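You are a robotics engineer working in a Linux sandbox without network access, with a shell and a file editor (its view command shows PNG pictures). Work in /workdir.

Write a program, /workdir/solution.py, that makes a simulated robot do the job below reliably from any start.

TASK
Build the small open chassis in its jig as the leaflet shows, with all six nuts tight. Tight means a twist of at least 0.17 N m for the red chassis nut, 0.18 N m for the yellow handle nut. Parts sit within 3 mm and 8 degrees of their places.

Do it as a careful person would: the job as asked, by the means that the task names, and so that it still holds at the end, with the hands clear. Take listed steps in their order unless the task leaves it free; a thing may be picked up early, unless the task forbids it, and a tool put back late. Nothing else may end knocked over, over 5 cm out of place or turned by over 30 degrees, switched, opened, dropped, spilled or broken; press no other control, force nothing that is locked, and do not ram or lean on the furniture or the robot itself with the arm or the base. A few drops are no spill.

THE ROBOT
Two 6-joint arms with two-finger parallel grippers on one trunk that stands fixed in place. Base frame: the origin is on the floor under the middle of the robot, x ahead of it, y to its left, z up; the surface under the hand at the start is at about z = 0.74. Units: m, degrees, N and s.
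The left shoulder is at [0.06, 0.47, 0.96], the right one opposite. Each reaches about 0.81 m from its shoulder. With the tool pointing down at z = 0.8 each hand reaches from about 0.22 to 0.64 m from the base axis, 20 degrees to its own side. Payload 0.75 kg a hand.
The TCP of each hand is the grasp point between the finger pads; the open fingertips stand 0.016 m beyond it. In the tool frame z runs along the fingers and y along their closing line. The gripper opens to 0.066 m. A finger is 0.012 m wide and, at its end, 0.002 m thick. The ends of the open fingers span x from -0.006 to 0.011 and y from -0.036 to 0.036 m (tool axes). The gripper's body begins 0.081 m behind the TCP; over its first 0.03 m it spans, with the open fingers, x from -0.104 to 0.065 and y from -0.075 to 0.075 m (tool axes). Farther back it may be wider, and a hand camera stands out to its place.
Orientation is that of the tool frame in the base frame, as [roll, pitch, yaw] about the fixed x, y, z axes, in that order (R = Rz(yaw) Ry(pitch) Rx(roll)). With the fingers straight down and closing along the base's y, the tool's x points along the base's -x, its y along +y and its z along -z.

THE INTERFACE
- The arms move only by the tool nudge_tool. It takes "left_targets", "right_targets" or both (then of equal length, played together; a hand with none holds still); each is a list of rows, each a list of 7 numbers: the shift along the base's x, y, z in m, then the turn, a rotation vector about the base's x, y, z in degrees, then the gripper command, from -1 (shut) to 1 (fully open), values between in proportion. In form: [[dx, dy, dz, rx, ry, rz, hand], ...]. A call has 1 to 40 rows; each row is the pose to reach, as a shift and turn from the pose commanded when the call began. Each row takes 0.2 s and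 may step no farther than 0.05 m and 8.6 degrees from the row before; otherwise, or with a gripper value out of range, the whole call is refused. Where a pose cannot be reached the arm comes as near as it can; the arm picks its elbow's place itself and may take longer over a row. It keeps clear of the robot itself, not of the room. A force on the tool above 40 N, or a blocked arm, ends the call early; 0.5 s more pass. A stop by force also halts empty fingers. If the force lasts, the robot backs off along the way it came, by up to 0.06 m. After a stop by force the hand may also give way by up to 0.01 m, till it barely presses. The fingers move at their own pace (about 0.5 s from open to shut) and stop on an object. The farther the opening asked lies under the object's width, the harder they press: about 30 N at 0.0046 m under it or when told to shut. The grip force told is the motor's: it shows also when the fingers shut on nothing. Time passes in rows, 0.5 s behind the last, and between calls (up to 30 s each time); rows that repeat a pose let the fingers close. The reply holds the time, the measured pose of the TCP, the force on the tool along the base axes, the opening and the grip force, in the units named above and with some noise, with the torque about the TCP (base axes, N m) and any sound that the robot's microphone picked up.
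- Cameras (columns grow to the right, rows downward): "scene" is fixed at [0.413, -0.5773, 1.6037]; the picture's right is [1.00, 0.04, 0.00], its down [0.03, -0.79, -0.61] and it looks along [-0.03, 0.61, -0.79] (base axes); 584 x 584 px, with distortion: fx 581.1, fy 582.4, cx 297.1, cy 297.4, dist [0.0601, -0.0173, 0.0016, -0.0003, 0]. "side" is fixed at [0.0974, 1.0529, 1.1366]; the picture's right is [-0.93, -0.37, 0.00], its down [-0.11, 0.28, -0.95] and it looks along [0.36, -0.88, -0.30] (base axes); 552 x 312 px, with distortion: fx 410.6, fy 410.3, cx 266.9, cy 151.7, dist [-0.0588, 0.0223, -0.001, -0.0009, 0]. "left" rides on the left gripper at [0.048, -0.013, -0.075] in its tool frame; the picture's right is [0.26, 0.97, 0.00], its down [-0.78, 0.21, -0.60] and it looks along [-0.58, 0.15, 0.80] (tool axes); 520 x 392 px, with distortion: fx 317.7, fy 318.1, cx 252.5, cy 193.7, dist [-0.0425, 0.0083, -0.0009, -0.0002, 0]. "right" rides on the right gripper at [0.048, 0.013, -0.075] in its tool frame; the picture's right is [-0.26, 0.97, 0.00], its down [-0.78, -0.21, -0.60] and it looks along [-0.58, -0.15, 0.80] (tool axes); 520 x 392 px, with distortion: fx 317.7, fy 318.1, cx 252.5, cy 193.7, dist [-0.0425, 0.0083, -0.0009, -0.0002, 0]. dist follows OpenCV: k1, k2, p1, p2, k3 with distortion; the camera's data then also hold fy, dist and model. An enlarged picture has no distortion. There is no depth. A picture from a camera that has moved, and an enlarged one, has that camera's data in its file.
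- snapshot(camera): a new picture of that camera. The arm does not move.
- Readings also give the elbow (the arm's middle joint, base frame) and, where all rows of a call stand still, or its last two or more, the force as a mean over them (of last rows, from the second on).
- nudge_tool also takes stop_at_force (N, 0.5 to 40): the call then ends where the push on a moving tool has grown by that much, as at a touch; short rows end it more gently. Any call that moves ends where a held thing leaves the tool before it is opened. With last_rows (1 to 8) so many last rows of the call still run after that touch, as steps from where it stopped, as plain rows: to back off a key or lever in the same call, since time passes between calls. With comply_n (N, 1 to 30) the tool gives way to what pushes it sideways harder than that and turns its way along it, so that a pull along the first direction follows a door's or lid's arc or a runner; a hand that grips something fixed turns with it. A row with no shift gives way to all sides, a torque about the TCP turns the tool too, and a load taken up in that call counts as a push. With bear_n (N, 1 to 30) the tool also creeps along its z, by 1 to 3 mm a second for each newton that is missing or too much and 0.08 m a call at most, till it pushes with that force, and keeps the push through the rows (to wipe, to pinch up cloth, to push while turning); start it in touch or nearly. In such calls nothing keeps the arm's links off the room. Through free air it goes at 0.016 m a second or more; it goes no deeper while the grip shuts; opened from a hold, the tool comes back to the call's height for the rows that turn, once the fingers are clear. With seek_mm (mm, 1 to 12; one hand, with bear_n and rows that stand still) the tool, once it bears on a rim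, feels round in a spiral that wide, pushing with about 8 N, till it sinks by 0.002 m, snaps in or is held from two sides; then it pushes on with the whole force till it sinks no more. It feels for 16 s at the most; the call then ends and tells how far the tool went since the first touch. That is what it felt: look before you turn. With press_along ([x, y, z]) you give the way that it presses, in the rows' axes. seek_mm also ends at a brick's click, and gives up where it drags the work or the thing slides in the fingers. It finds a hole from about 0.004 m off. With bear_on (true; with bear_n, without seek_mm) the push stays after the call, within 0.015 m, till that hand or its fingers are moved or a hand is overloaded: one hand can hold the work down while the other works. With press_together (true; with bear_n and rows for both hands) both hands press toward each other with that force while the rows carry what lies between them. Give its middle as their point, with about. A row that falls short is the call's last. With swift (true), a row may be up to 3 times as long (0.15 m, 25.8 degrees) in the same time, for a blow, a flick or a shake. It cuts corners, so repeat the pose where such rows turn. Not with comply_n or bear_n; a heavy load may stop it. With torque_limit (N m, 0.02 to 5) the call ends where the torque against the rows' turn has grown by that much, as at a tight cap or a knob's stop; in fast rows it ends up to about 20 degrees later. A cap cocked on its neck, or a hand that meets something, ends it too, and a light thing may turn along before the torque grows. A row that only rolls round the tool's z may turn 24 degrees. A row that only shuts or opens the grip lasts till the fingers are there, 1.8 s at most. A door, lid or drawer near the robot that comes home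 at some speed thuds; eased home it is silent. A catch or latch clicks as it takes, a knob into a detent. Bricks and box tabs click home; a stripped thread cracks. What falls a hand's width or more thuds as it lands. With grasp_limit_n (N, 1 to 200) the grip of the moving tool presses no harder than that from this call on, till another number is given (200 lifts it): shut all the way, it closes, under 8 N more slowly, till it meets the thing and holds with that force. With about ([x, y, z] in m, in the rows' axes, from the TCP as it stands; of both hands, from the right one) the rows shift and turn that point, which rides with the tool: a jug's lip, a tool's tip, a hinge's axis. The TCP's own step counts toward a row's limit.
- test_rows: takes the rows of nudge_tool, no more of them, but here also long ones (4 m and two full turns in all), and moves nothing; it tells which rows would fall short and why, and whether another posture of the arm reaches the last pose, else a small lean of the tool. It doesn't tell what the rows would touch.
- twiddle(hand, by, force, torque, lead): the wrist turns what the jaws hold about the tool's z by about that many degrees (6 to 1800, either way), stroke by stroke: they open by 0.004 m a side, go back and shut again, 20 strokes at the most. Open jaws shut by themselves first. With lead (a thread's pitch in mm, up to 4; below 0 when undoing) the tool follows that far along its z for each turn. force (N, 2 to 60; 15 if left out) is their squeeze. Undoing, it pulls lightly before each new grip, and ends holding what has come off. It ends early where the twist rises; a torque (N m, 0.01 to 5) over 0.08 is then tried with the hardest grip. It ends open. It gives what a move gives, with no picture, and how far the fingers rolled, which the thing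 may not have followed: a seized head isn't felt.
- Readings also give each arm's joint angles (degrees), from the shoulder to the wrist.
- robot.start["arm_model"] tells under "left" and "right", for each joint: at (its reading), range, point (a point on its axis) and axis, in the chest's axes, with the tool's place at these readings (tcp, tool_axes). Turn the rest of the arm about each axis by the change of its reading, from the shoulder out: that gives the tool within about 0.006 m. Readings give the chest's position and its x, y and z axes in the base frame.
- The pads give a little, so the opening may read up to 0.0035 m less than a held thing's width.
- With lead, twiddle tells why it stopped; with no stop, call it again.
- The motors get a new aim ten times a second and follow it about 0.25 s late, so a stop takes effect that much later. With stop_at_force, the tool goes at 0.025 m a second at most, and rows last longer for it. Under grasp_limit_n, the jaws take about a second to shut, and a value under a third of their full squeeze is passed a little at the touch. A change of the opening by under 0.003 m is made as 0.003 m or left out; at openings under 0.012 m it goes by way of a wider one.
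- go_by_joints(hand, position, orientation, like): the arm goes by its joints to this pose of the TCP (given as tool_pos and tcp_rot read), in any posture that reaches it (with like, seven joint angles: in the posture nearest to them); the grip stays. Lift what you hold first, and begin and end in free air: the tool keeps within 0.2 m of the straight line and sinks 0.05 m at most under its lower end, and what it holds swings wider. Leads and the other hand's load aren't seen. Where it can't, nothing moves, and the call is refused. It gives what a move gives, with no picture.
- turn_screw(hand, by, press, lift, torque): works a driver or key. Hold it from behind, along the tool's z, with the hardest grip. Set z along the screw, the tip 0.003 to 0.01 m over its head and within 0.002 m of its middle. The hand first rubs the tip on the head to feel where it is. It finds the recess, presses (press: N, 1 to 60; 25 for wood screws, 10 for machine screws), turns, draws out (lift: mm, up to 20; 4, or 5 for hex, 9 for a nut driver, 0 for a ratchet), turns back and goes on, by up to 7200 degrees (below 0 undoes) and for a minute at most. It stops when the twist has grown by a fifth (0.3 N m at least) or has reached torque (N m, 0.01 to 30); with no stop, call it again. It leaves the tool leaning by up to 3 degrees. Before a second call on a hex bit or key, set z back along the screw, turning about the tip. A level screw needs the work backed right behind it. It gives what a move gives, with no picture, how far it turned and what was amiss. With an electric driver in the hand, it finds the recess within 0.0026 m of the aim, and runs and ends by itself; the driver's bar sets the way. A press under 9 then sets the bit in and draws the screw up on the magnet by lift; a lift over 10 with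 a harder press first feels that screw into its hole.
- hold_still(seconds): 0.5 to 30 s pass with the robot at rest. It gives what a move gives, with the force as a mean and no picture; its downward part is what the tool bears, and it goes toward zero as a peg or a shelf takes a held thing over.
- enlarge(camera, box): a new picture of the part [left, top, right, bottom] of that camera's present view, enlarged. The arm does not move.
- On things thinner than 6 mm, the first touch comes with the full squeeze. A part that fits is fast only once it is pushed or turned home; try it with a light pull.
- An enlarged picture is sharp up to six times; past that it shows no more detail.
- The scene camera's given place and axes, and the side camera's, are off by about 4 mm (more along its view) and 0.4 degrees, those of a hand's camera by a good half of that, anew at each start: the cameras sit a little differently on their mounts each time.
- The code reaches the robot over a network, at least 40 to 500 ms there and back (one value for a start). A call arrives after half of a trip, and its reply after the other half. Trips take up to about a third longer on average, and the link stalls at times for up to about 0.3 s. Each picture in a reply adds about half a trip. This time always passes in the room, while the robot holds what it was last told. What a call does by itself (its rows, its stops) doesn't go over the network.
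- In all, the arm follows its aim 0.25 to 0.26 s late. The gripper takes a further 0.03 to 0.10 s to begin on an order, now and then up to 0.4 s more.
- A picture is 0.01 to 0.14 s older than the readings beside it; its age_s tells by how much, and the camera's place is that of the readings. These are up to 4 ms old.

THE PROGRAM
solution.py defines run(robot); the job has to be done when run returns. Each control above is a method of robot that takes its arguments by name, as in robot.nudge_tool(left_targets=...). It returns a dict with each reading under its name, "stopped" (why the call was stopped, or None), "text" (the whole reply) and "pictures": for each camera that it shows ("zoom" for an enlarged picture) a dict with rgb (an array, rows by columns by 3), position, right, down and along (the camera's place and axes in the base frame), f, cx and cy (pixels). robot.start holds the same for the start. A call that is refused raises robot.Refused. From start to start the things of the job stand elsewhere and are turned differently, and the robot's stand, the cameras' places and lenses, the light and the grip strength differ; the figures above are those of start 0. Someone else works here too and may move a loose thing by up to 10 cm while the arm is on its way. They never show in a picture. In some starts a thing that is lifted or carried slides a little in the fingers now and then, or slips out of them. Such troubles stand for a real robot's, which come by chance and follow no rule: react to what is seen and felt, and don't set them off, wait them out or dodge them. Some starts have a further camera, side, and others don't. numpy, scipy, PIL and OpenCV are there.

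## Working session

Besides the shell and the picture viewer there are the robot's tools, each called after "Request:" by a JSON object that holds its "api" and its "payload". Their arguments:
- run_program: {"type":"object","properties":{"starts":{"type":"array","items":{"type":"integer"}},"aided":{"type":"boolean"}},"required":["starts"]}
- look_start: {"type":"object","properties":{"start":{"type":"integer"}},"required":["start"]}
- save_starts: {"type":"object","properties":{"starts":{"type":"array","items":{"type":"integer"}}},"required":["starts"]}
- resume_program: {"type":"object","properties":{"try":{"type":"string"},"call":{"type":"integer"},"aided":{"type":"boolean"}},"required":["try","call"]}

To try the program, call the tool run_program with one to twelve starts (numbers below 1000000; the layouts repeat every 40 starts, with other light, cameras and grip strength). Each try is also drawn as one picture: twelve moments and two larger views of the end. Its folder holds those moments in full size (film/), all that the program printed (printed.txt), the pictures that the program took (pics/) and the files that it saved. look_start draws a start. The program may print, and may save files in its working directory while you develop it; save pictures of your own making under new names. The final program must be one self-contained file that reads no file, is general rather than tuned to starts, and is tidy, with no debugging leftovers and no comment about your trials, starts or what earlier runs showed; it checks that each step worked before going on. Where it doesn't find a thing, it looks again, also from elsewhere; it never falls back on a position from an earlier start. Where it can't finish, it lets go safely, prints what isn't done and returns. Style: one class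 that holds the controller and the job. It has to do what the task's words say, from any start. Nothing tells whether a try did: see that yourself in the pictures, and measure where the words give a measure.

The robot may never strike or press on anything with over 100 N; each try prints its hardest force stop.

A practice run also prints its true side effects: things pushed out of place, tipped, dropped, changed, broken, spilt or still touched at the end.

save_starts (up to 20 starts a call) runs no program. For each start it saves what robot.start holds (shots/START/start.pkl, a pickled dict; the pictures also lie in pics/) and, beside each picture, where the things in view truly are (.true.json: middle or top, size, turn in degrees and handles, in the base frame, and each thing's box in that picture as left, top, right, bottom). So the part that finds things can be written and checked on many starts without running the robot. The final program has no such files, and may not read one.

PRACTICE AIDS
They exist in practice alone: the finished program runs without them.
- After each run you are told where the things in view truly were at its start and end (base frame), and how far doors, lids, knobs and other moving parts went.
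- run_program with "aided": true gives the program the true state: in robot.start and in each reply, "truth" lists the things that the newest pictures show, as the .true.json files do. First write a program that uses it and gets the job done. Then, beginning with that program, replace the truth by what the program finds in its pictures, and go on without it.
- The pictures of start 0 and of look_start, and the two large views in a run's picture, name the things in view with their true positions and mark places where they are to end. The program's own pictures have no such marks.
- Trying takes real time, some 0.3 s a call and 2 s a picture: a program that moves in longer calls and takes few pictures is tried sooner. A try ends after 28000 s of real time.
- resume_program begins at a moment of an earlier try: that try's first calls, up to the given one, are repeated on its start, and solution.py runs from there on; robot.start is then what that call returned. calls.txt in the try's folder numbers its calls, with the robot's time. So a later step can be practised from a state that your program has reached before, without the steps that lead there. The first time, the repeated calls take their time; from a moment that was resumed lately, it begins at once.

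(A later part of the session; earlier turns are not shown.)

```bash
cd /workdir; cat src/f1_motion.py
```

```text
# ---------------------------------------------------------------- the job

TABLE, CRUISE = 0.74, 0.125
OPEN_PLAY, RELEASE_PLAY, LEAST_ROOM, RELAY_COST = 6 * MM, 3 * MM, 1.5 * MM, 3.0
FOUND, MATCHED, ENTERED, SEATED = 0.55, 0.42, 1.6 * MM, 2.3 * MM
PROBES = [np.zeros(3)] * 2 + [rot_z(angle * DEG) @ EX * MM for angle in (270, 150, 30, 210, 330, 90)]
NUT_GRIP, NUT_RUN, PITCH, FLAT = 10.5 * MM, 8 * MM, 1 * MM, 45 * DEG
RUNNING_GRIP, BEARING, FELT_TWIST, AMPLE_TWIST = 12, 6, 0.12, 0.28
ERROR_SIZES = np.r_[[0.05] * 6, [8 * MM] * 3, [0.4 * DEG] * 3, [0.5 * DEG] * 3, [3 * DEG] * 3]


class ChassisBuilder:
    """Holds what is known of arms, cameras and parts, and does the leaflet's steps with it.
    A step that does not work out raises RuntimeError; the builder then takes stock and goes on."""

    def __init__(self, robot):
        self.robot = robot
        self.lenses = {name: Record(f=picture["f"], centre=np.array([picture["cx"], picture["cy"]]), rgb=picture["rgb"])
                       for name, picture in robot.start["pictures"].items()}
        self.eyes = {name: Record(pose=camera_pose(picture), doubt=in_space(5 * MM, 0.45 * DEG))
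                     for name, picture in robot.start["pictures"].items() if name not in HANDS}
        self.arms = {hand: self.new_arm(hand, robot.start) for hand in HANDS}
        self.jig, self.leaflet, self.parts, self.grasp_costs = None, None, [], {}
        self.prepared, self.upset, self.focus = False, False, None
        self.read(robot.start)

    @staticmethod
    def new_arm(hand, start):
        model = start["arm_model"][hand]
        chest = pose(start["chest position"], np.array(start["chest axes"]).T)
        tool = chest @ pose(model["tcp"], Rotation.from_matrix(np.array(model["tool_axes"]).T).as_matrix())
        shoulder = pose(apply(chest, model["point"][1]))
        signs = np.array([-1, 1, 1, -1, 1, -1]) if model["axis"][0][2] < 0 else np.ones(6)
        mount = inverse(tool) @ camera_pose(start["pictures"][hand])
        return Record(hand=hand, shoulder=shoulder, base=shoulder, signs=signs, given_mount=mount, mount=mount,
                      errors=np.zeros(len(ERROR_SIZES)), sightings=[], aim=None, sure=False, way=np.ones(6),
                      extra=np.zeros((6, 2)), grip=1.0, held=None, grasp=None, carry=None, parking=None)

    # ------------------------------------------------------------ readings and where the tools truly are

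    def call(self, name, **arguments):
        reply = getattr(self.robot, name)(**arguments)
        self.read(reply)
        if reply["stopped"]:
            for arm in self.arms.values():
                arm.sure = False
            raise RuntimeError(reply["stopped"])
        for arm in self.arms.values():
            if arm.held and not self.holds(arm):
                raise RuntimeError(f"the {KINDS[arm.held.kind].title} has left the {arm.hand} hand")
        return reply

    @staticmethod
    def holds(arm):
        return arm.gap > 0.5 * arm.carry.width - 1.5 * MM

    def read(self, reply):
        for hand, arm in self.arms.items():
            turn = Rotation.from_euler("xyz", reply[hand + "_tcp_rot"], degrees=True).as_matrix()
            told = inverse(arm.shoulder) @ pose(reply[hand + "_tool_pos"], turn)
            q = np.delete(reply[hand + "_joint angles"], 2) * DEG * arm.signs
            weights = np.r_[[DEG / MM] * 3, [1] * 3]
            arm.q = q + np.linalg.lstsq(np.vstack([jacobian(q) * weights[:, None], np.eye(6)]),
                                        np.r_[difference(told, forward(q)) * weights, np.zeros(6)], rcond=None)[0]
            arm.gap, arm.squeeze = reply[hand + "_finger_gap"], reply[hand + "_finger_force"]
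            arm.force, arm.torque = np.array(reply[hand + "_force"]), np.array(reply[hand + "_wrist_torque"])
            self.update_tool(arm)

    def update_tool(self, arm):
        arm.tool = self.tool_at(arm, arm.q)
        if arm.held:
            arm.held.pose = arm.tool @ arm.grasp

    @staticmethod
    def bent(errors, q):
        """The true joint angles behind their readings: each is set off, and gives under the arm's weight."""
        return q + errors[:6] + errors[12:] * loads(q)

    def tool_at(self, arm, q):
        return arm.base @ forward(self.bent(arm.errors, q))

    def joints_to(self, arm, tool):
        """The joint readings at which the tool truly has this pose."""
        true = joints_for(inverse(arm.base) @ tool)
        q = true - arm.errors[:6]
        return q - arm.errors[12:] * loads(q)

    def learn_sighting(self, arm, eye):
        """Refits the arm's errors with one more measured pose of its camera."""
        arm.sightings.append((eye.q, eye.pose, np.linalg.inv(eye.covariance + in_space(0.6 * MM, 0.1 * DEG))))
        for _ in range(3):
            matrix, vector = np.diag(ERROR_SIZES ** -2.0), -arm.errors * ERROR_SIZES ** -2.0
            for q, seen, weight in arm.sightings:
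                points, axes, tool = joint_axes(self.bent(arm.errors, q))
                camera = arm.base @ tool @ arm.mount
                points, axes = apply(arm.base, points), axes @ arm.base[:3, :3].T
                turns = np.hstack([np.cross(axes, camera[:3, 3] - points), axes]).T
                tips = np.hstack([np.cross(np.eye(3), camera[:3, 3] - points[0]), np.eye(3)]).T
                slopes = np.hstack([turns, np.eye(6)[:, :3], tips, turns * loads(q)])
                miss = difference(seen, camera)
                trust = 1 / (1 + miss @ weight @ miss / 30) if len(arm.sightings) > 3 else 1.0
                matrix += trust * slopes.T @ weight @ slopes
                vector += trust * slopes.T @ weight @ miss
            arm.errors = arm.errors + np.linalg.solve(matrix, vector)
            arm.base = moved(arm.shoulder, arm.errors[6:12])
        self.update_tool(arm)

    # ------------------------------------------------------------ moving

    @staticmethod
    def resting_aim(arm):
        return arm.q - trailing(arm.q, 0) - arm.extra.mean(1)

    def take_aim(self, arm):
        """Rows count from the commanded pose, which a move by joints to where the arm stands makes known."""
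        aim = self.resting_aim(arm)
        tool = arm.shoulder @ forward(aim)
        self.call("go_by_joints", hand=arm.hand, position=tool[:3, 3].tolist(),
                  orientation=Rotation.from_matrix(tool[:3, :3]).as_euler("xyz", degrees=True).tolist(),
                  like=np.insert(aim * arm.signs / DEG, 2, 0).tolist())
        arm.aim, arm.sure = aim, True

    def aims_for(self, arm, path, still, push):
        """Motor aims that drag the joints along a path in spite of their sag and friction, and rest the still ones."""
        aims, aim, reached, way = [], arm.aim, arm.q, arm.way
        for q in path:
            moving = (np.abs(q - reached) > np.where((q - reached) * way > 0, 0.005, 0.02) * DEG) & ~still
            way = np.where(moving, np.sign(q - reached), way)
            reached = np.where(moving, q, reached)
            dragged = q - trailing(q, way, push) - arm.extra[np.arange(6), (way > 0) * 1]
            aim = np.where(still, self.resting_aim(arm), np.where(moving, dragged, aim))
            aims.append(aim)
        arm.way = way
        return aims

    def follow(self, arm, path, gap=None, slack=1.0, learn=0.0, push=0.0, **options):
        """Plays a path of joint readings, a row each, pushing down by so many newtons; with a gap, the fingers go there first.
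        A joint whose way is within the slack stays at rest, which is more exact than moving it."""
        if not arm.sure:
            self.take_aim(arm)
        still = np.abs(np.array(path) - arm.q).max(0) <= slack * SLACK
        aims, before = [], arm.aim
        if gap is not None:
            aims, arm.grip = [arm.aim], float(np.clip(2 * gap / FULL_GAP - 1, -1, 1))
        for aim in self.aims_for(arm, path, still, push):
            size = difference(forward(aim), forward(before))
            rows = max(norm(size[:3]) / 0.044, norm(size[3:]) / (7.8 * DEG), leg_lengths([before, aim])[0] / 0.08)
            count = int(rows / (3 if options.get("swift") else 1)) + 1
            aims += [before + (aim - before) * k / count for k in range(1, count + 1)]
            before = aim
        for first in range(0, len(aims), 40):
            shifts = [difference(forward(aim), forward(arm.aim)) for aim in aims[first:first + 40]]
            rows = [[*shift[:3].tolist(), *(shift[3:] / DEG).tolist(), arm.grip] for shift in shifts]
            arm.aim, arm.sure = aims[first + len(rows) - 1], False
            arm.sure = "out of reach" not in self.call("nudge_tool", **{arm.hand + "_targets": rows}, **options)["text"]
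        arm.extra[np.arange(6), (arm.way > 0) * 1] += learn * np.clip(arm.q - path[-1], -DEG, DEG) * ~still
        arm.extra = np.clip(arm.extra, -0.8 * DEG, 0.8 * DEG)

    def line(self, arm, tools, step, start=None):
        """Joint readings along straight legs through tool poses, in steps that ease off at the end."""
        tools = [arm.tool if start is None else start, *tools]
        lengths = [max(norm(d[:3]), 0.3 * norm(d[3:]), 1e-6) for d in map(difference, tools[1:], tools)]
        ends, path = np.r_[0, np.cumsum(lengths)], []
        for distance in paced(ends[-1], step):
            leg = min(np.searchsorted(ends, distance), len(lengths)) - 1
            path.append(self.joints_to(arm, between(tools[leg], tools[leg + 1], (distance - ends[leg]) / lengths[leg])))
        return path

    def move(self, arm, *tools, step=0.02, **options):
        self.follow(arm, self.line(arm, tools, step), **options)

    def slopes(self, arm, point):
        """How each joint shifts and turns a point that rides with the tool."""
        points, axes, _ = joint_axes(self.bent(arm.errors, arm.q))
        points, axes = apply(arm.base, points), axes @ arm.base[:3, :3].T
        return np.hstack([np.cross(axes, point - points), axes]).T

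    def settle(self, arm, frame, goal, lever, tolerance, hover=5 * MM):
        """Steers as few joints as it can till a dip of the shoulder alone would bring a frame of the tool to its goal.
        Every move misses by about half a millimetre, so it tries till one is good, and keeps the elbow from straightening."""
        weights = np.array([1, 1, 1, 0.012 + 0.15 * lever, 0.012 + 0.15 * lever, 0.01 + lever, 0.003])
        elbow = max(self.joints_to(arm, goal @ inverse(frame))[2], 36 * DEG)
        for count in range(24):
            self.expect(arm, raised(goal, hover) @ inverse(frame), 0.03)
            now, worth = arm.tool @ frame, tolerance * (1 + max(count - 10, 0) / 8)
            slopes = np.vstack([self.slopes(arm, now[:3, 3]), np.eye(6)[2]]) * weights[:, None]
            miss, options = np.r_[difference(goal, now), elbow - arm.q[2]] * weights, []
            for chosen in itertools.product((0, 1), repeat=5):
                change = np.linalg.lstsq(slopes * np.insert(chosen, 1, 1), miss, rcond=None)[0] * np.insert(chosen, 1, 1)
                options.append((norm(slopes @ change - miss) ** 2 + np.dot(chosen, [1, 2, 1, 1, 1]) * worth ** 2, change))
            change = min(options, key=lambda option: option[0])[1]
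            change[1] += hover / slopes[2, 1]
            change[1] *= abs(change[1] * slopes[2, 1]) > 0.35 * hover
            if not change.any():
                return
            self.follow(arm, [arm.q + change * min(1, 4 * DEG / np.abs(change).max())] * 2, slack=0, learn=0.15)

    def dip(self, arm, frame, height, **options):
        """Lowers a frame of the tool to a height with the shoulder alone."""
        now = (arm.tool @ frame)[:3, 3]
        change = np.eye(6)[1] * (height - now[2]) / self.slopes(arm, now)[2, 1]
        self.follow(arm, [arm.q + change * share for share in (0.25, 0.5, 0.7, 0.85, 1, 1)], **options)

    def set_gap(self, arm, gap, rows=2, **options):
        """Moves only the fingers."""
        arm.grip = float(np.clip(2 * gap / FULL_GAP - 1, -1, 1))
        self.call("nudge_tool", **{arm.hand + "_targets": [[0, 0, 0, 0, 0, 0, arm.grip]] * rows}, **options)

    def rest(self, arm):
        """Takes the strain off the joints where they stand."""
        self.follow(arm, [arm.q])

    def rise(self, arm, height):
        self.follow(arm, sweep(hoist(arm.q, height), 0.015))

    def withdraw(self, arm):
        """Takes the open fingers off what they held."""
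        tool = backed(arm.tool, 0.045)
        if leeway(self.joints_to(arm, tool)) > 2 * DEG:
            self.move(arm, tool, step=0.015)
        else:
            self.rise(arm, 0.04)

    @staticmethod
    def expect(arm, tool, tolerance):
        if norm((arm.tool - tool)[:3, 3]) > tolerance:
            raise RuntimeError(f"the {arm.hand} hand is held up on its way")
```

```bash
cd /workdir; cat src/a_geom.py src/c_parts.py src/e_arm.py
```

```text
"""Builds the small open chassis in its jig with two soft arms that are guided by their cameras."""
import functools
import itertools
from types import SimpleNamespace as Record

import cv2
import numpy as np
from scipy.spatial.transform import Rotation

MM = 1e-3
DEG = np.pi / 180
EX, EY, EZ = np.eye(3)
HANDS = ("left", "right")


# ---------------------------------------------------------------- poses

def rot_x(a):
    c, s = np.cos(a), np.sin(a)
    return np.array([[1, 0, 0], [0, c, -s], [0, s, c]])


def rot_y(a):
    c, s = np.cos(a), np.sin(a)
    return np.array([[c, 0, s], [0, 1, 0], [-s, 0, c]])


def rot_z(a):
    c, s = np.cos(a), np.sin(a)
    return np.array([[c, -s, 0], [s, c, 0], [0, 0, 1]])


def pose(position=(0, 0, 0), rotation=None):
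    result = np.eye(4)
    result[:3, 3] = position
    if rotation is not None:
        result[:3, :3] = rotation
    return result


def inverse(a):
    return np.linalg.inv(a)


def apply(a, points):
    return np.asarray(points) @ a[:3, :3].T + a[:3, 3]


def difference(a, b):
    """Shift and rotation vector, in world axes, that lead from pose b to pose a."""
    return np.r_[a[:3, 3] - b[:3, 3], Rotation.from_matrix(a[:3, :3] @ b[:3, :3].T).as_rotvec()]


def moved(a, step):
    """Pose a after a shift and a turn about its own origin, both in world axes."""
    return pose(a[:3, 3] + step[:3], cv2.Rodrigues(np.asarray(step[3:], float))[0] @ a[:3, :3])


def raised(a, height):
    return pose(a[:3, 3] + EZ * height, a[:3, :3])


def between(a, b, share):
    return moved(a, difference(b, a) * share)


def yaw_of(a):
    return np.arctan2(a[1, 0], a[0, 0])


def tilt_of(a):
    return np.arccos(np.clip(a[2, 2], -1, 1))


def wrap(angle, period=2 * np.pi):
    return (angle + period / 2) % period - period / 2


def unit(v):
    return v / np.maximum(np.linalg.norm(v, axis=-1, keepdims=True), 1e-12)


def norm(v):
    return np.linalg.norm(v, axis=-1)


# ---------------------------------------------------------------- the kit (mm; a part's origin is under its middle)

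JIG_TOP, FOOT_TOP, STUD_TOP, RAIL, POST_TOP, UPRIGHT, COLLAR = 7.4, 14.3, 67.0, 20.0, 102.8, 60.0, 4.0


def draw_jig():
    shape = new_shape()
    add_rounded_block(shape, 90, 125, 0, JIG_TOP, 8, 1, WOOD)
    for x, y in itertools.product((-60, 60), (-90, 90)):
        add_prism(shape, rectangle(x - 16.4, x + 16.4, y - 16.4, y + 16.4), JIG_TOP, JIG_TOP + 5, solid=False,
                  rim=(0.5, 0.7), uprights=0.5)
        add_solid(shape, rectangle(x - 16.4, x + 16.4, y - 16.4, y + 16.4), 0, JIG_TOP + 4.4)
    for y in (-114, 114):
        add_mark(shape, ring(0, y, 4.5, 24), JIG_TOP + 0.5, paint=ANY)
    return finish(shape)


def draw_foot():
    shape = new_shape()
    add_rounded_block(shape, 12, 12, 2.8, FOOT_TOP, 2, 1.3, ANY, foot=1.0)
    add_rounded_block(shape, 12, 12, 0, 2.8, 2, 0.01, BLACK)
    add_stud(shape, 0, 2.97, FOOT_TOP, STUD_TOP, 0.9)
    return finish(shape)


def draw_rail(half):
    shape = new_shape()
    add_prism(shape, rectangle(20 - half, half - 20, -10, 10), 0, RAIL, BLACK, skip=(1, 3), rim=(0.3, 0.7))
    for k in (-1, 1):
        add_prism(shape, rectangle(*sorted((k * (half - 20), k * half)), -10, 10), 0, RAIL, rim=(0.5, 1))
        add_hole(shape, k * (half - 10), 3.3, 0, RAIL)
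    return shape


def draw_long_rail():
    shape = draw_rail(100)
    for x in (-35, 35):
        add_stud(shape, x, 2.35, RAIL, 29.7, 0.8)
    return finish(shape)


def draw_cross_rail():
    shape = draw_rail(70)
    add_stud(shape, 0, 2.4, RAIL, POST_TOP, 0.8)
    for k in (-1, 1):
        add_prism(shape, rectangle(*sorted((k * 10.3, k * 13)), -9.4, 9.4), RAIL, 26.5, rim=(0.3, 0.3), uprights=0.3)
    return finish(shape)


def draw_upright():
    shape = new_shape()
    turns = [rot_z(k * 90 * DEG) for k in range(4)]
    quarter = np.array([[10, -9], [10, -3.5], [2.8, -1], [2.8, 1], [10, 3.5], [10, 9]])
    add_prism(shape, np.vstack([quarter @ turn[:2, :2].T for turn in turns]), 0, UPRIGHT, solid=False, rim=(0.3, 1.5),
              uprights=0.3)
    for turn in turns:
        add_solid(shape, [[1, 2.8], [2.8, 1], [10, 3.5], [10, 9], [9, 10], [3.5, 10]], 0, UPRIGHT, pose(rotation=turn))
    add_solid(shape, rectangle(-4, 4, -4, 4), 0, UPRIGHT)
    bore = np.array([[2.87, -1.43], [2.87, 1.43]])
    add_mark(shape, np.vstack([bore @ turn[:2, :2].T for turn in turns]), UPRIGHT, weight=1.5)
    return finish(shape)


def draw_carrier():
    shape = new_shape()
    add_prism(shape, rectangle(-70, 70, -9, 9), 0, 9, BLUE, rim=(0.7, 1))
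    for k in (-1, 1):
        add_hole(shape, k * 60, 3.1, 0, 9)
        add_prism(shape, ring(k * 38, 0, 3.5, 6), 9, 16, rim=(0.5, 0.5), uprights=0.5)
    return finish(shape)


def draw_handle():
    shape = new_shape()
    for k in (-1, 1):
        add_prism(shape, rectangle(*sorted((k * 79, k * 101)), -10, 10), 0, 10, ORANGE, skip=(2 + k,), rim=(0.7, 1))
        add_hole(shape, k * 90, 3.45, 0, 10)
        add_prism(shape, rectangle(*sorted((k * 64, k * 79)), -8, 8), 0, 10, ORANGE, skip=(1, 3), rim=(0.7, 0.7))
        slope = pose([k * 48.3, 0, 17.6], rot_y(k * np.arctan2(25.2, 31.9)))
        add_prism(shape, rectangle(-20.3, 20.3, -8, 8), -5, 5, ORANGE, slope, skip=(1, 3), rim=(0.1, 0.1))
    add_prism(shape, rectangle(-32.4, 32.4, -8, 8), 25.2, 35.2, ORANGE, skip=(1, 3), rim=(0.3, 0.3))
    return finish(shape)


def draw_nut(radius, height, paint):
    shape = new_shape()
    add_prism(shape, ring(0, 0, radius, 48), COLLAR, height, paint, solid=False, rim=(0.7, 1), uprights=0)
    add_flanks(shape, 0, radius + 0.3, COLLAR, height, paint, 0.5)
    add_flanks(shape, 0, 5, 0, COLLAR, paint, 0.3)
    add_hole(shape, 0, 3.3, 0, height)
    return finish(shape)


def draw_leaflet():
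    shape = new_shape()
    add_prism(shape, rectangle(0, 302, -212, 212), -3, 0, frame=pose(rotation=rot_y(-60 * DEG)), rim=(0, 1), uprights=0)
    add_solid(shape, [[2, 0], [190, 0], [153, 260]], -212, 212, pose(rotation=rot_x(90 * DEG)))
    return finish(shape, 8 * MM)


def draw_bench():
    """The table and the wall behind it, round the jig that is screwed to it."""
    shape = new_shape()
    add_solid(shape, rectangle(-232, 312, -1200, 1200), -100, 0)
    add_solid(shape, rectangle(305, 500, -1200, 1200), -100, 1000)
    return finish(shape, 1.0)


def draw_stand():
    """The plate that carries the arms, in the base frame."""
    shape = new_shape()
    add_solid(shape, rectangle(-200, 172, -620, 620), 600, 842)
    return finish(shape, 1.0)


SHAPES = dict(leaflet=draw_leaflet(), bench=draw_bench(), stand=draw_stand(),
              jig=draw_jig(), foot=draw_foot(), long=draw_long_rail(), cross=draw_cross_rail(), upright=draw_upright(),
              carrier=draw_carrier(), handle=draw_handle(), red=draw_nut(11.6, 15, RED), yellow=draw_nut(14.5, 15.8, YELLOW))


def new_body(kind, where):
    return Record(kind=kind, shape=SHAPES[kind], pose=where, place=None, tight=False, tries=[])


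def new_hold(width, tip, spots=(0,), yaws=(0,), cost=0.0):
    """A way to hold a part: over a width, with the fingertips at the height tip, at one of the spots along it."""
    return Record(width=width * MM, tip=tip * MM, spots=np.array(spots) * MM, yaws=np.array(yaws) * DEG, cost=cost)


def new_kind(name, title, paint, core, turns, holds, holes, pegs, seat, meet, places, yaw=0, rolls=(90,)):
    """core: the height of a point amid its paint. turns: in how many ways it looks the same. Its holes meet what
    they go over at the height meet and end at seat; its pegs take later parts; its places are in the jig's frame.
    Its rests are the ways it can lie, upright first and then rolled about its length."""
    rests = []
    for roll in (0, *rolls):
        turned = pose(rotation=rot_x(roll * DEG))
        turned[:3, 3] = -apply(turned, EZ * core * MM) * [1, 1, 0] - EZ * apply(turned, SHAPES[name].cloud)[:, 2].min()
        rests.append(Record(pose=turned, turns=1 if roll % 180 else turns))
    return Record(title=title, paint=paint, core=EZ * core * MM, turns=turns, holds=holds, rests=rests, nut=turns > 4,
                  lever=max(holes[-1], 15 * (turns == 4)) * MM,
                  holes=np.outer(holes, EX) * MM, pegs=np.outer(pegs, EX) * MM, depth=(meet - seat) * MM,
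                  places=[pose(np.array([x, y, seat]) * MM, rot_z(yaw * DEG)) for x, y in places])


CORNERS = [(60, 90), (60, -90), (-60, 90), (-60, -90)]
ENDS = [(0, 90), (0, -90)]
ROUND = range(0, 180, 15)
FOOT_SEAT = 8.25
LONG_SEAT = FOOT_SEAT + FOOT_TOP
CROSS_SEAT, STUD_TIP, POST_TIP = LONG_SEAT + RAIL, FOOT_SEAT + STUD_TOP, LONG_SEAT + RAIL + POST_TOP
FRAME_TOP = CROSS_SEAT + RAIL
HANDLE_SEAT = FRAME_TOP + UPRIGHT
SHELVES = [("foot", LONG_SEAT), ("long", CROSS_SEAT), ("cross", FRAME_TOP), ("carrier", CROSS_SEAT + 9), ("red", FRAME_TOP + 15)]
KINDS = {name: new_kind(name, *facts) for name, facts in dict(
    foot=("foot", ANY, 7, 4, [new_hold(24, 7.5), new_hold(6, 25, yaws=range(0, 90, 15), cost=1.0)], [0], [0],
          FOOT_SEAT, JIG_TOP + 4, CORNERS),
    long=("long rail", BLACK, 10, 2, [new_hold(20, 6, range(-90, 91, 15)), new_hold(5, 21, (-35, 35), ROUND, 9)],
          [-90, 90], [-35, 35], LONG_SEAT, STUD_TIP, [(60, 0), (-60, 0)], 90),
    cross=("cross rail", BLACK, 10, 2, [new_hold(20, 6, range(-60, 61, 10)), new_hold(5, 40, (0,), ROUND, 5)],
           [-60, 60], [0], CROSS_SEAT, STUD_TIP, ENDS),
    red=("red nut", RED, 9, 24, [new_hold(24, 6)], [0], [], FRAME_TOP, STUD_TIP, CORNERS, 0, (90, 30, 180)),
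    carrier=("board carrier", BLUE, 4.5, 2, [new_hold(18, 2.5, range(-60, 61, 10)), new_hold(6.5, 9.5, (-38, 38), ROUND, 4)],
             [-60, 60], [], CROSS_SEAT, LONG_SEAT + 29.7, [(0, 35), (0, -35)], 0, (90, 130, 180)),
    upright=("upright", ANY, 30, 4, [new_hold(20, 44)], [0], [], FRAME_TOP, POST_TIP, ENDS),
    handle=("handle", ORANGE, 30, 2, [new_hold(16, 24, range(-24, 25, 8))], [-90, 90], [],
            HANDLE_SEAT, POST_TIP, [(0, 0)], 90, (90, 180)),
    yellow=("yellow nut", YELLOW, 9, 24, [new_hold(30, 6)], [0], [], HANDLE_SEAT + 10, POST_TIP, ENDS, 0, (90, 23, 180))).items()}


def like_turns(name):
    """The turns about its upright axis that leave a part looking the same."""
    return np.array([pose(rotation=rot_z(2 * np.pi * k / KINDS[name].turns)) for k in range(KINDS[name].turns)])


def core_of(part):
    return apply(part.pose, KINDS[part.kind].core)


# ---------------------------------------------------------------- the arms (shoulder at the origin, six joints)

UPPER_ARM, KINK, FOREARM, WRIST = np.hypot(0.3, 0.06), np.arctan2(0.3, 0.06), 0.3, 0.2
TOOL_AXES = rot_y(90 * DEG)
LOWEST = np.array([-170, -95, 16, -150, 12, -168]) * DEG
HIGHEST = np.array([170, 69, 170, 150, 121, 168]) * DEG
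FOLDED = np.array([0, -35, 120, 0, 80, 0]) * DEG
FULL_GAP, FINGERTIP, PAD = 66 * MM, np.array([3, 0, 16]) * MM, np.array([3, 0, 13]) * MM


def links(q):
    """Frames of the upper arm, the forearm and the tool; the first two run along their x."""
    upper = rot_z(q[0]) @ rot_y(q[1] - KINK)
    fore = rot_z(q[0]) @ rot_y(q[1] + q[2] - 90 * DEG)
    hand = fore @ rot_x(q[3]) @ rot_y(q[4]) @ rot_x(q[5])
    elbow = upper[:, 0] * UPPER_ARM
    return pose(rotation=upper), pose(elbow, fore), pose(elbow + fore[:, 0] * FOREARM + hand[:, 0] * WRIST, hand @ TOOL_AXES)


def forward(q):
    return links(q)[2]


def joints_for(tool):
    """Joint angles for one tool pose or a stack of them; too far off, the arm is stretched toward it."""
    wrist = tool[..., :3, 3] - WRIST * tool[..., :3, 2]
    swing, span = np.arctan2(wrist[..., 1], wrist[..., 0]), norm(wrist)
    rise = np.arcsin(wrist[..., 2] / span)
    rise = rise + np.arccos(np.clip((UPPER_ARM ** 2 + span ** 2 - FOREARM ** 2) / (2 * UPPER_ARM * span), -1, 1))
    bend = np.pi - np.arccos(np.clip((UPPER_ARM ** 2 + FOREARM ** 2 - span ** 2) / (2 * UPPER_ARM * FOREARM), -1, 1))
    fore = Rotation.from_euler("ZY", np.stack([swing, bend - rise], -1).reshape(-1, 2)).as_matrix()
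    m = np.swapaxes(fore.reshape(tool[..., :3, :3].shape), -1, -2) @ tool[..., :3, :3] @ TOOL_AXES.T
    return np.stack([swing, KINK - rise, bend + 90 * DEG - KINK, np.arctan2(m[..., 1, 0], -m[..., 2, 0]),
                     np.arccos(np.clip(m[..., 0, 0], -1, 1)), np.arctan2(m[..., 0, 1], m[..., 0, 2])], -1)


def leeway(q):
    """How far the joints stay from their limits."""
    return np.minimum(q - LOWEST, HIGHEST - q).min(-1)


def joint_axes(q):
    """A point on each joint's axis, the axes, and the tool's pose."""
    upper, fore, tool = links(q)
    wrist = tool[:3, 3] - WRIST * tool[:3, 2]
    points = np.array([0 * EZ, 0 * EZ, fore[:3, 3], wrist, wrist, wrist])
    pitch = fore[:3, :3] @ rot_x(q[3])[:, 1]
    return points, np.array([EZ, upper[:3, 1], upper[:3, 1], fore[:3, 0], pitch, tool[:3, 2]]), tool


def jacobian(q):
    points, axes, tool = joint_axes(q)
    return np.hstack([np.cross(axes, tool[:3, 3] - points), axes]).T


def loads(q, push=0.0):
    """The turning load on each joint, as weight times lever in rough units: the arm's own, less a push down at the pads."""
    points, axes, tool = joint_axes(q)
    masses = ((points[2], 0.45, 2), (points[3], 1.0, 3), (apply(tool, [-0.02, 0, -0.11]), 1.2, 6), (apply(tool, PAD), -push / 10, 6))
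    return sum(weight * (np.cross(spot - points, -EZ) * axes).sum(1) * (np.arange(6) < count) for spot, weight, count in masses)


SAG = np.array([0, 1.0, 0.75, 5.0, 2.0, 5.0]) * DEG
FRICTION = np.array([0.12, 0.25, 0.28, 0.15, 0.2, 0.23]) * DEG
SLACK = np.array([0.05, 0.03, 0.05, 0.12, 0.08, 0.15]) * DEG
LOAD_FRICTION = np.array([0, 0.5, 0.45, 0.1, 0.5, 0.2])


def trailing(q, way, push=0.0):
    """By how much the soft joints come to rest beside their aim after moving the given way."""
    sag = SAG * loads(q, push)
    return sag - way * (FRICTION + LOAD_FRICTION * np.abs(sag))


def tool_turn(yaw, lean=0.0):
    """Fingers down and closing square to the yaw, their tips leant toward it."""
    return rot_z(yaw) @ rot_y(-lean) @ np.diag([-1.0, 1.0, -1.0])


def backed(tool, distance):
    """A tool pose drawn up and back along the fingers, so that its camera still sees where they were."""
    return pose(tool[:3, 3] + distance * (0.45 * EZ - 0.55 * tool[:3, 2]), tool[:3, :3])


@functools.lru_cache(maxsize=None)
def draw_gripper(gap):
    """The gripper in its tool frame, at a gap in mm."""
    shape = new_shape()
    for k in (-1, 1):
        def section(x0, x1, y0, y1, z):
            return (x0, x1, *sorted((k * (gap / 2 + y0), k * (gap / 2 + y1))), z)
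        add_wedge(shape, section(-2, 8, 0.08, 1.7, 16), section(-18.6, 17.1, 4.7, 22.1, -30))
        add_wedge(shape, section(-18.6, 17.1, 4.7, 22.1, -30), section(-30, 26, 6, 26, -52), edges=False)
        add_wedge(shape, section(-30, 26, 6, 26, -52), section(-30, 26, 0, 26, -74), edges=False)
    add_solid(shape, rectangle(-25, 25, -77, 77), -100, -76)
    add_solid(shape, rectangle(-112, -25, -30, 30), -140, -90)
    add_solid(shape, rectangle(-35, 35, -40, 40), -215, -100)
    return finish(shape, 15 * MM)


def draw_camera(side):
    shape = new_shape()
    add_solid(shape, rectangle(25, 65, side * 12 - 15, side * 12 + 15), -100, -69)
    return finish(shape, 15 * MM)


def draw_link(length, radius):
    shape = new_shape()
    add_solid(shape, ring(0, 0, radius, 8), -0.5 * radius, length / MM + 0.5 * radius, pose(rotation=TOOL_AXES))
    return finish(shape, 30 * MM)


CAMERA_SHAPES = dict(left=draw_camera(-1), right=draw_camera(1))
LINK_SHAPES = draw_link(UPPER_ARM, 60), draw_link(FOREARM, 50)


def paced(length, step):
    """Distances along a way, at most a step apart, that start and end gently."""
    count = max(2, int(np.ceil(1.4 * length / step)))
    speeds = np.minimum(1.0, np.minimum(np.arange(1, count + 1) / 2, (np.arange(count, 0, -1) / 3.5) ** 1.5))
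    return np.cumsum(speeds) / speeds.sum() * length


def leg_lengths(postures):
    return np.maximum(norm(np.diff(postures, axis=0) * [0.55, 0.5, 0.4, 0.3, 0.35, 0.33]), 1e-6)


def sweep(postures, step=0.045):
    """Postures along straight legs in joint space."""
    ends = np.r_[0, np.cumsum(leg_lengths(postures))]
    distances = paced(ends[-1], step)
    return list(np.array([np.interp(distances, ends, column) for column in np.array(postures).T]).T)


def hoist(q, height):
    """Postures in which the tool rises; where the arm is too short to go straight up, the shoulder swings it."""
    postures, count = [q], int(height / 0.02) + 1
    for _ in range(count):
        q, tool = postures[-1], forward(postures[-1])
        straight = joints_for(raised(tool, height / count))
        fits = leeway(straight) >= min(leeway(q), 3 * DEG) and np.abs(straight - q).max() < 14 * DEG
        postures.append(straight if fits else q - np.eye(6)[1] * height / count / norm(tool[:2, 3]))
    return postures


def folded(q, share):
    """A posture with the hand drawn in toward the shoulder."""
    return q + share * (FOLDED - q) * [0, 1, 1, 1, 1, 0]


@functools.lru_cache(maxsize=None)
def grasps_for(name):
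    """Tool poses in a part's frame, the width that each spans, and how awkward it is."""
    poses, widths, costs = [], [], []
    for hold in KINDS[name].holds:
        for x, yaw, lean in itertools.product(hold.spots, hold.yaws, np.arange(-40, 56, 5) * DEG):
            turn = tool_turn(yaw, lean)
            poses.append(pose(np.array([x, 0, hold.tip + 5 * MM * abs(np.sin(lean))]) - turn @ FINGERTIP, turn))
            widths.append(hold.width)
            costs.append(hold.cost + (lean / (28 * DEG)) ** 2 * (1 if lean >= 0 else 3) + (x / (45 * MM)) ** 2)
    return Record(poses=np.array(poses), widths=np.array(widths), costs=np.array(costs))


def strain(q):
    """How awkward postures are; infinite for those that cannot be taken."""
    cost = (np.maximum(52 * DEG - q[..., 2], 0) / (13 * DEG)) ** 2 + (np.maximum(6 * DEG - leeway(q), 0) / (4 * DEG)) ** 2
    return np.where(leeway(q) < 0, np.inf, cost + 0.1 * q[..., 5] ** 2)


# ---------------------------------------------------------------- keeping clear

def obstacles(bodies):
    return Record(points=np.vstack([apply(body.pose, body.shape.cloud) for body in bodies]), solids=world_solids(bodies))


def point_distance(points, solids, limit):
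    """About how near the points come to the solids, up to a limit."""
    planes, middles, reaches = solids
    points = points[((points > (middles - reaches[:, None]).min(0) - limit) &
                     (points < (middles + reaches[:, None]).max(0) + limit)).all(1)]
    squares = (points ** 2).sum(1)[:, None] - 2 * points @ middles.T + (middles ** 2).sum(1)
    point, solid = np.nonzero(squares < (reaches + limit) ** 2)
    outside = np.einsum("nkj,nj->nk", planes[solid, :, :3], points[point]) - planes[solid, :, 3]
    return outside.max(1).min(initial=limit)


def clearance(bodies, scene, limit=0.01):
    own = obstacles(bodies)
    return min(point_distance(scene.points, own.solids, limit), point_distance(own.points, scene.solids, limit))


def overlaps(part, others):
    """Whether a part would reach well into others; it is lifted a little, lest their faces lie flush."""
    points = apply(raised(part.pose, 3 * MM), np.vstack([part.shape.cloud, part.shape.middles]))
    return point_distance(points, world_solids(others), MM) < -1.5 * MM
```

```bash
cd /workdir; cat src/f3_planning.py src/f6_job.py
```

```text
    # ------------------------------------------------------------ planning

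    def furniture(self):
        return [new_body("stand", np.eye(4)), new_body("bench", self.jig.pose), self.jig, self.leaflet]

    def standing(self, *left_out):
        """The parts that stand on the table or in the jig."""
        left_out = [*left_out, *(arm.held for arm in self.arms.values())]
        return [part for part in self.parts if not any(part is other for other in left_out)]

    def scene(self, *left_out):
        return obstacles(self.furniture() + self.standing(*left_out))

    def hand_bodies(self, arm, tool, gap):
        return [Record(shape=shape, pose=tool, blur=0) for shape in (draw_gripper(round(gap / MM)), CAMERA_SHAPES[arm.hand])]

    def moving_bodies(self, arm, q):
        """The arm with what it holds."""
        bodies = self.arm_bodies(arm, q)
        return bodies + ([new_body(arm.held.kind, bodies[0].pose @ arm.grasp)] if arm.held else [])

    def rough_joints(self, arm, tools):
        return joints_for(inverse(arm.base) @ tools) - arm.errors[:6]

    def reach_costs(self, arm, tools, rise):
        """The strain of reaching tool poses from above."""
        above = tools.copy()
        above[..., 2, 3] += rise
        q, q_above = self.rough_joints(arm, tools), self.rough_joints(arm, above)
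        return np.where(np.abs(q - q_above).max(-1) < 60 * DEG, np.maximum(strain(q), strain(q_above)), np.inf)

    def new_stop(self, name, grasps, where, rise, play, scene, cost=0.0, place=None, part=None):
        """A spot where a part is taken or left, with the open fingers' play on each side.
        It knows the tool's pose for each grasp and each like way of turning the part there."""
        tools = where @ like_turns(name) @ grasps.poses[:, None]
        return Record(name=name, grasps=grasps, where=where, play=play, scene=scene, cost=cost, place=place, part=part, known={},
                      tools=tools, reach={hand: self.reach_costs(arm, tools, rise) for hand, arm in self.arms.items()})

    def best_turn(self, stop, hand, grasp):
        """The cost and the tool pose of the best way to use a grasp at a stop, crowding counted in."""
        if (hand, grasp) not in stop.known:
            best, costs = (np.inf, None), stop.reach[hand][grasp]
            for turn in np.argsort(costs):
                if costs[turn] >= best[0]:
                    break
                tool, gap = stop.tools[grasp, turn], stop.grasps.widths[grasp] + 2 * stop.play
                room = clearance(self.hand_bodies(self.arms[hand], tool, gap), stop.scene, 8 * MM)
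                cost = costs[turn] + 0.4 * (8 * MM / room - 1) ** 1.5 if room > LEAST_ROOM else np.inf
                best = min(best, (cost, tool), key=lambda option: option[0])
            stop.known[hand, grasp] = best
        return stop.known[hand, grasp]

    def grasp_cost(self, name, hand, grasp):
        """How awkward a grasp is; infinite if the part itself is in the gripper's way."""
        if (name, hand, grasp) not in self.grasp_costs:
            grasps = grasps_for(name)
            hands = self.hand_bodies(self.arms[hand], grasps.poses[grasp], grasps.widths[grasp] + 8 * MM)
            room = clearance(hands, obstacles([new_body(name, np.eye(4))]))
            self.grasp_costs[name, hand, grasp] = grasps.costs[grasp] + (0 if room > 3.5 * MM else 3 if room > 0.3 * MM else np.inf)
        return self.grasp_costs[name, hand, grasp]

    def shun(self, carry, extra):
        """Makes a grasp and those like it dearer, as they stay unless it works out."""
        name = carry.source.name
        for grasp, tool in enumerate(grasps_for(name).poses):
            if norm(difference(tool, carry.grasp) * [1, 1, 1, 0.1, 0.1, 0.1]) < 0.022:
                self.grasp_costs[name, carry.arm.hand, grasp] = self.grasp_cost(name, carry.arm.hand, grasp) + extra

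    def best_carry(self, sources, targets, bound=np.inf):
        """The cheapest way for one hand to take a part from a source to a target, or None."""
        options, best = [], None
        for source, target, hand in itertools.product(sources, targets, HANDS):
            least = source.grasps.costs + source.reach[hand].min(1) + target.reach[hand].min(1) + source.cost + target.cost
            options += [(least[grasp], source, target, hand, grasp) for grasp in np.nonzero(least < bound)[0]]
        for least, source, target, hand, grasp in sorted(options, key=lambda option: option[0]):
            if least >= bound:
                break
            cost = self.grasp_cost(source.name, hand, grasp) + source.cost + target.cost
            for stop in (source, target):
                cost += self.best_turn(stop, hand, grasp)[0] if cost < bound else 0
            if cost < bound:
                bound = cost
                best = Record(cost=cost, arm=self.arms[hand], source=source, target=target, grasp=source.grasps.poses[grasp],
                              width=source.grasps.widths[grasp], take=source.known[hand, grasp][1], tries=0)
        return best

    def place_stop(self, name, grasps, place, scene):
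        return self.new_stop(name, grasps, self.jig.pose @ place, KINDS[name].depth + 0.03, RELEASE_PLAY, scene, place=place)

    def free_stops(self, part, grasps, rest):
        """Stops on the table, clear of everything, where a part can be put down in a resting pose.
        Half of them lie where both hands reach best, the others are spread out."""
        around, scene = obstacles([self.jig, self.leaflet] + self.standing(part)), self.scene(part)
        yaws, options = np.arange(0, 360 / rest.turns, 22.5) * DEG, []
        for spot, yaw in itertools.product(level_grid(np.arange(-0.19, 0.1, 0.02), np.arange(-0.42, 0.43, 0.02)), yaws):
            body = new_body(part.kind, self.jig.pose @ pose(spot, rot_z(yaw)) @ rest.pose)
            corners = apply(inverse(self.jig.pose), box_corners(body))
            if corners[:, 0].min() > -0.215 and np.abs(corners[:, 1]).max() < 0.51:
                options.append(body)
        central = sorted(options, key=lambda body: body.pose[0, 3] + 1.5 * abs(body.pose[1, 3]))
        spread = [options[k] for k in np.argsort(np.arange(len(options)) * 0.618034 % 1)]
        stops = []
        for bodies in (central, spread):
            rooms = ((body, clearance([body], around, 25 * MM)) for body in bodies)
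            for body, room in itertools.islice((pair for pair in rooms if pair[1] > 10 * MM), 40):
                stops.append(self.new_stop(part.kind, grasps, body.pose, 0.1, OPEN_PLAY, scene, 0.5 * (25 * MM / room - 1)))
        return stops

    def best_chain(self, sources, targets, rest):
        """The first carry of the cheapest way from a source to a target: direct, or by way of a rest on the table."""
        best = self.best_carry(sources, targets)
        bound = best.cost if best else np.inf
        for source in sources if bound > RELAY_COST else []:
            for stop in self.free_stops(source.part, source.grasps, rest):
                second = self.best_carry([stop], targets, bound - RELAY_COST)
                first = second and self.best_carry([source], [stop], bound - RELAY_COST - second.cost)
                if first:
                    best, bound = first, first.cost + second.cost + RELAY_COST
        return best

    def plan(self, name):
        """The next carry for a kind of part. What lies on the jig goes first, and so do the places farthest off."""
        kind, grasps, parts = KINDS[name], grasps_for(name), self.loose(name)
        parts = [part for part in parts if self.over_jig(core_of(part))] or parts
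        sources = [self.new_stop(name, grasps, part.pose, 0.1, OPEN_PLAY, self.scene(part), part=part) for part in parts]
        for place in sorted(self.open_places(name), key=self.remoteness, reverse=True):
            scene = self.scene(*(part for part in parts if self.over_jig(core_of(part))))
            carry = self.best_chain(sources, [self.place_stop(name, grasps, place, scene)], kind.rests[0])
            if carry:
                return carry
        for source in sources:
            carry = self.best_chain([source], self.free_stops(source.part, grasps, kind.rests[0]), kind.rests[1])
            if carry:
                return carry
        raise RuntimeError(f"no hand can get at a {kind.title}")

    def remoteness(self, place):
        return min(norm(arm.base[:2, 3] - (self.jig.pose @ place)[:2, 3]) for arm in self.arms.values())

    def landing(self, arm):
        """Where the held part goes, and its pose there: as planned if the grasp as it now is allows, else on the table.
        The fingers are judged a little drawn back, since their tips may be flush with the part's underside."""
        part, target = arm.held, arm.carry.target
        grasp = pose(EZ * 3.5 * MM) @ arm.grasp
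        grasps = Record(poses=inverse(grasp)[None], widths=[arm.carry.width])

        def options():
            if target.place is not None and arm.carry.tries < 3:
                yield [self.place_stop(part.kind, grasps, target.place, self.scene())]
            if target.place is None:
                yield [self.new_stop(part.kind, grasps, target.where, 0.1, RELEASE_PLAY, self.scene())]
            for rest in KINDS[part.kind].rests:
                yield self.free_stops(part, grasps, rest)
        for stops in options():
            stop = min(stops, key=lambda stop: stop.cost + self.best_turn(stop, arm.hand, 0)[0], default=None)
            if stop and stop.known[arm.hand, 0][1] is not None:
                return stop.place, stop.known[arm.hand, 0][1] @ grasp
        raise RuntimeError(f"the {KINDS[part.kind].title} cannot be put down anywhere")

    # ------------------------------------------------------------ the leaflet's steps

    def prepare(self):
        """Finds the jig and the leaflet, measures cameras and arms against the jig, and finds the parts."""
        for arm in self.arms.values():
            self.take_aim(arm)
            self.calibrate_mount(arm)
        for k, camera in itertools.product(range(4), self.eyes):
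            for arm in self.arms.values():
                arm.parking = self.parkings(arm)[k]
                self.follow(arm, sweep([arm.q, arm.parking]), learn=0.3)
            self.jig = self.find_jig(camera)
            if self.jig.match > MATCHED:
                break
        else:
            raise RuntimeError("the jig is not in sight")
        self.leaflet = new_body("leaflet", self.jig.pose @ pose([0.12, 0, 0]))
        self.calibrate_eyes()
        self.find_leaflet()
        for arm in self.arms.values():
            self.calibrate_arm(arm)
            self.park(arm)
        self.survey()
        self.prepared = True

    def take_stock(self):
        """After a setback: frees and lifts the hands, and looks at what has become of the parts."""
        focus = self.focus
        for arm in self.arms.values():
            if arm.held and not self.holds(arm):
                focus = arm.tool[:3, 3]
                self.forget(arm.held)
                arm.held = None
        for arm in self.arms.values():
            if not arm.held and arm.grip < -0.99:
                self.set_gap(arm, arm.gap + 2 * OPEN_PLAY, rows=3)
            if self.lowest(arm, arm.q) < CRUISE - 0.01:
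                self.rise(arm, CRUISE - self.lowest(arm, arm.q))
        if not any(arm.held for arm in self.arms.values()):
            self.survey(focus)

    def next_step(self):
        """Does what comes next by the leaflet, and tells whether there was anything to do."""
        holders = [arm for arm in self.arms.values() if arm.held]
        slack = [part for part in self.placed() if KINDS[part.kind].nut and not part.tight]
        name = next((name for name in KINDS if self.open_places(name)), None)
        if holders:
            self.deliver(holders[0])
        elif slack:
            self.tighten(slack[0])
        elif name and not self.loose(name):
            raise RuntimeError(f"a {KINDS[name].title} is not to be found")
        elif name:
            carry = self.plan(name)
            self.shun(carry, 1)
            self.pick(carry)
        return bool(holders or slack or name)

    def build(self):
        """Works through the steps, taking stock after each setback, and ends with free hands."""
        idle, done = 0, 0
        while idle < 24:
            try:
                if not self.prepared:
                    self.prepare()
                elif self.upset:
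                    self.take_stock()
                elif not self.next_step():
                    break
                self.upset = False
            except (RuntimeError, ValueError, self.robot.Refused) as setback:
                self.report(setback)
                self.upset = True
            progress = sum(1 + part.tight for part in self.placed())
            idle, done = (0, progress) if progress > done else (idle + 1, done)
        self.leave()

    def report(self, setback):
        print(f"Setback: {setback}")

    def leave(self):
        """Puts down what is still held, takes the hands away, and says what is not done."""
        for arm in self.arms.values():
            try:
                if arm.held:
                    arm.carry.tries = 3
                    self.deliver(arm)
                if self.prepared:
                    self.park(arm)
            except (RuntimeError, ValueError, self.robot.Refused) as setback:
                self.report(setback)
        undone = [f"{len(self.open_places(name))} x {kind.title} not in place" for name, kind in KINDS.items() if self.open_places(name)]
        undone += [f"{KINDS[part.kind].title} not tight" for part in self.placed() if KINDS[part.kind].nut and not part.tight]
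        print("Not done: " + "; ".join(undone) if undone else "The chassis is built and its six nuts are tight.")


def run(robot):
    ChassisBuilder(robot).build()
```

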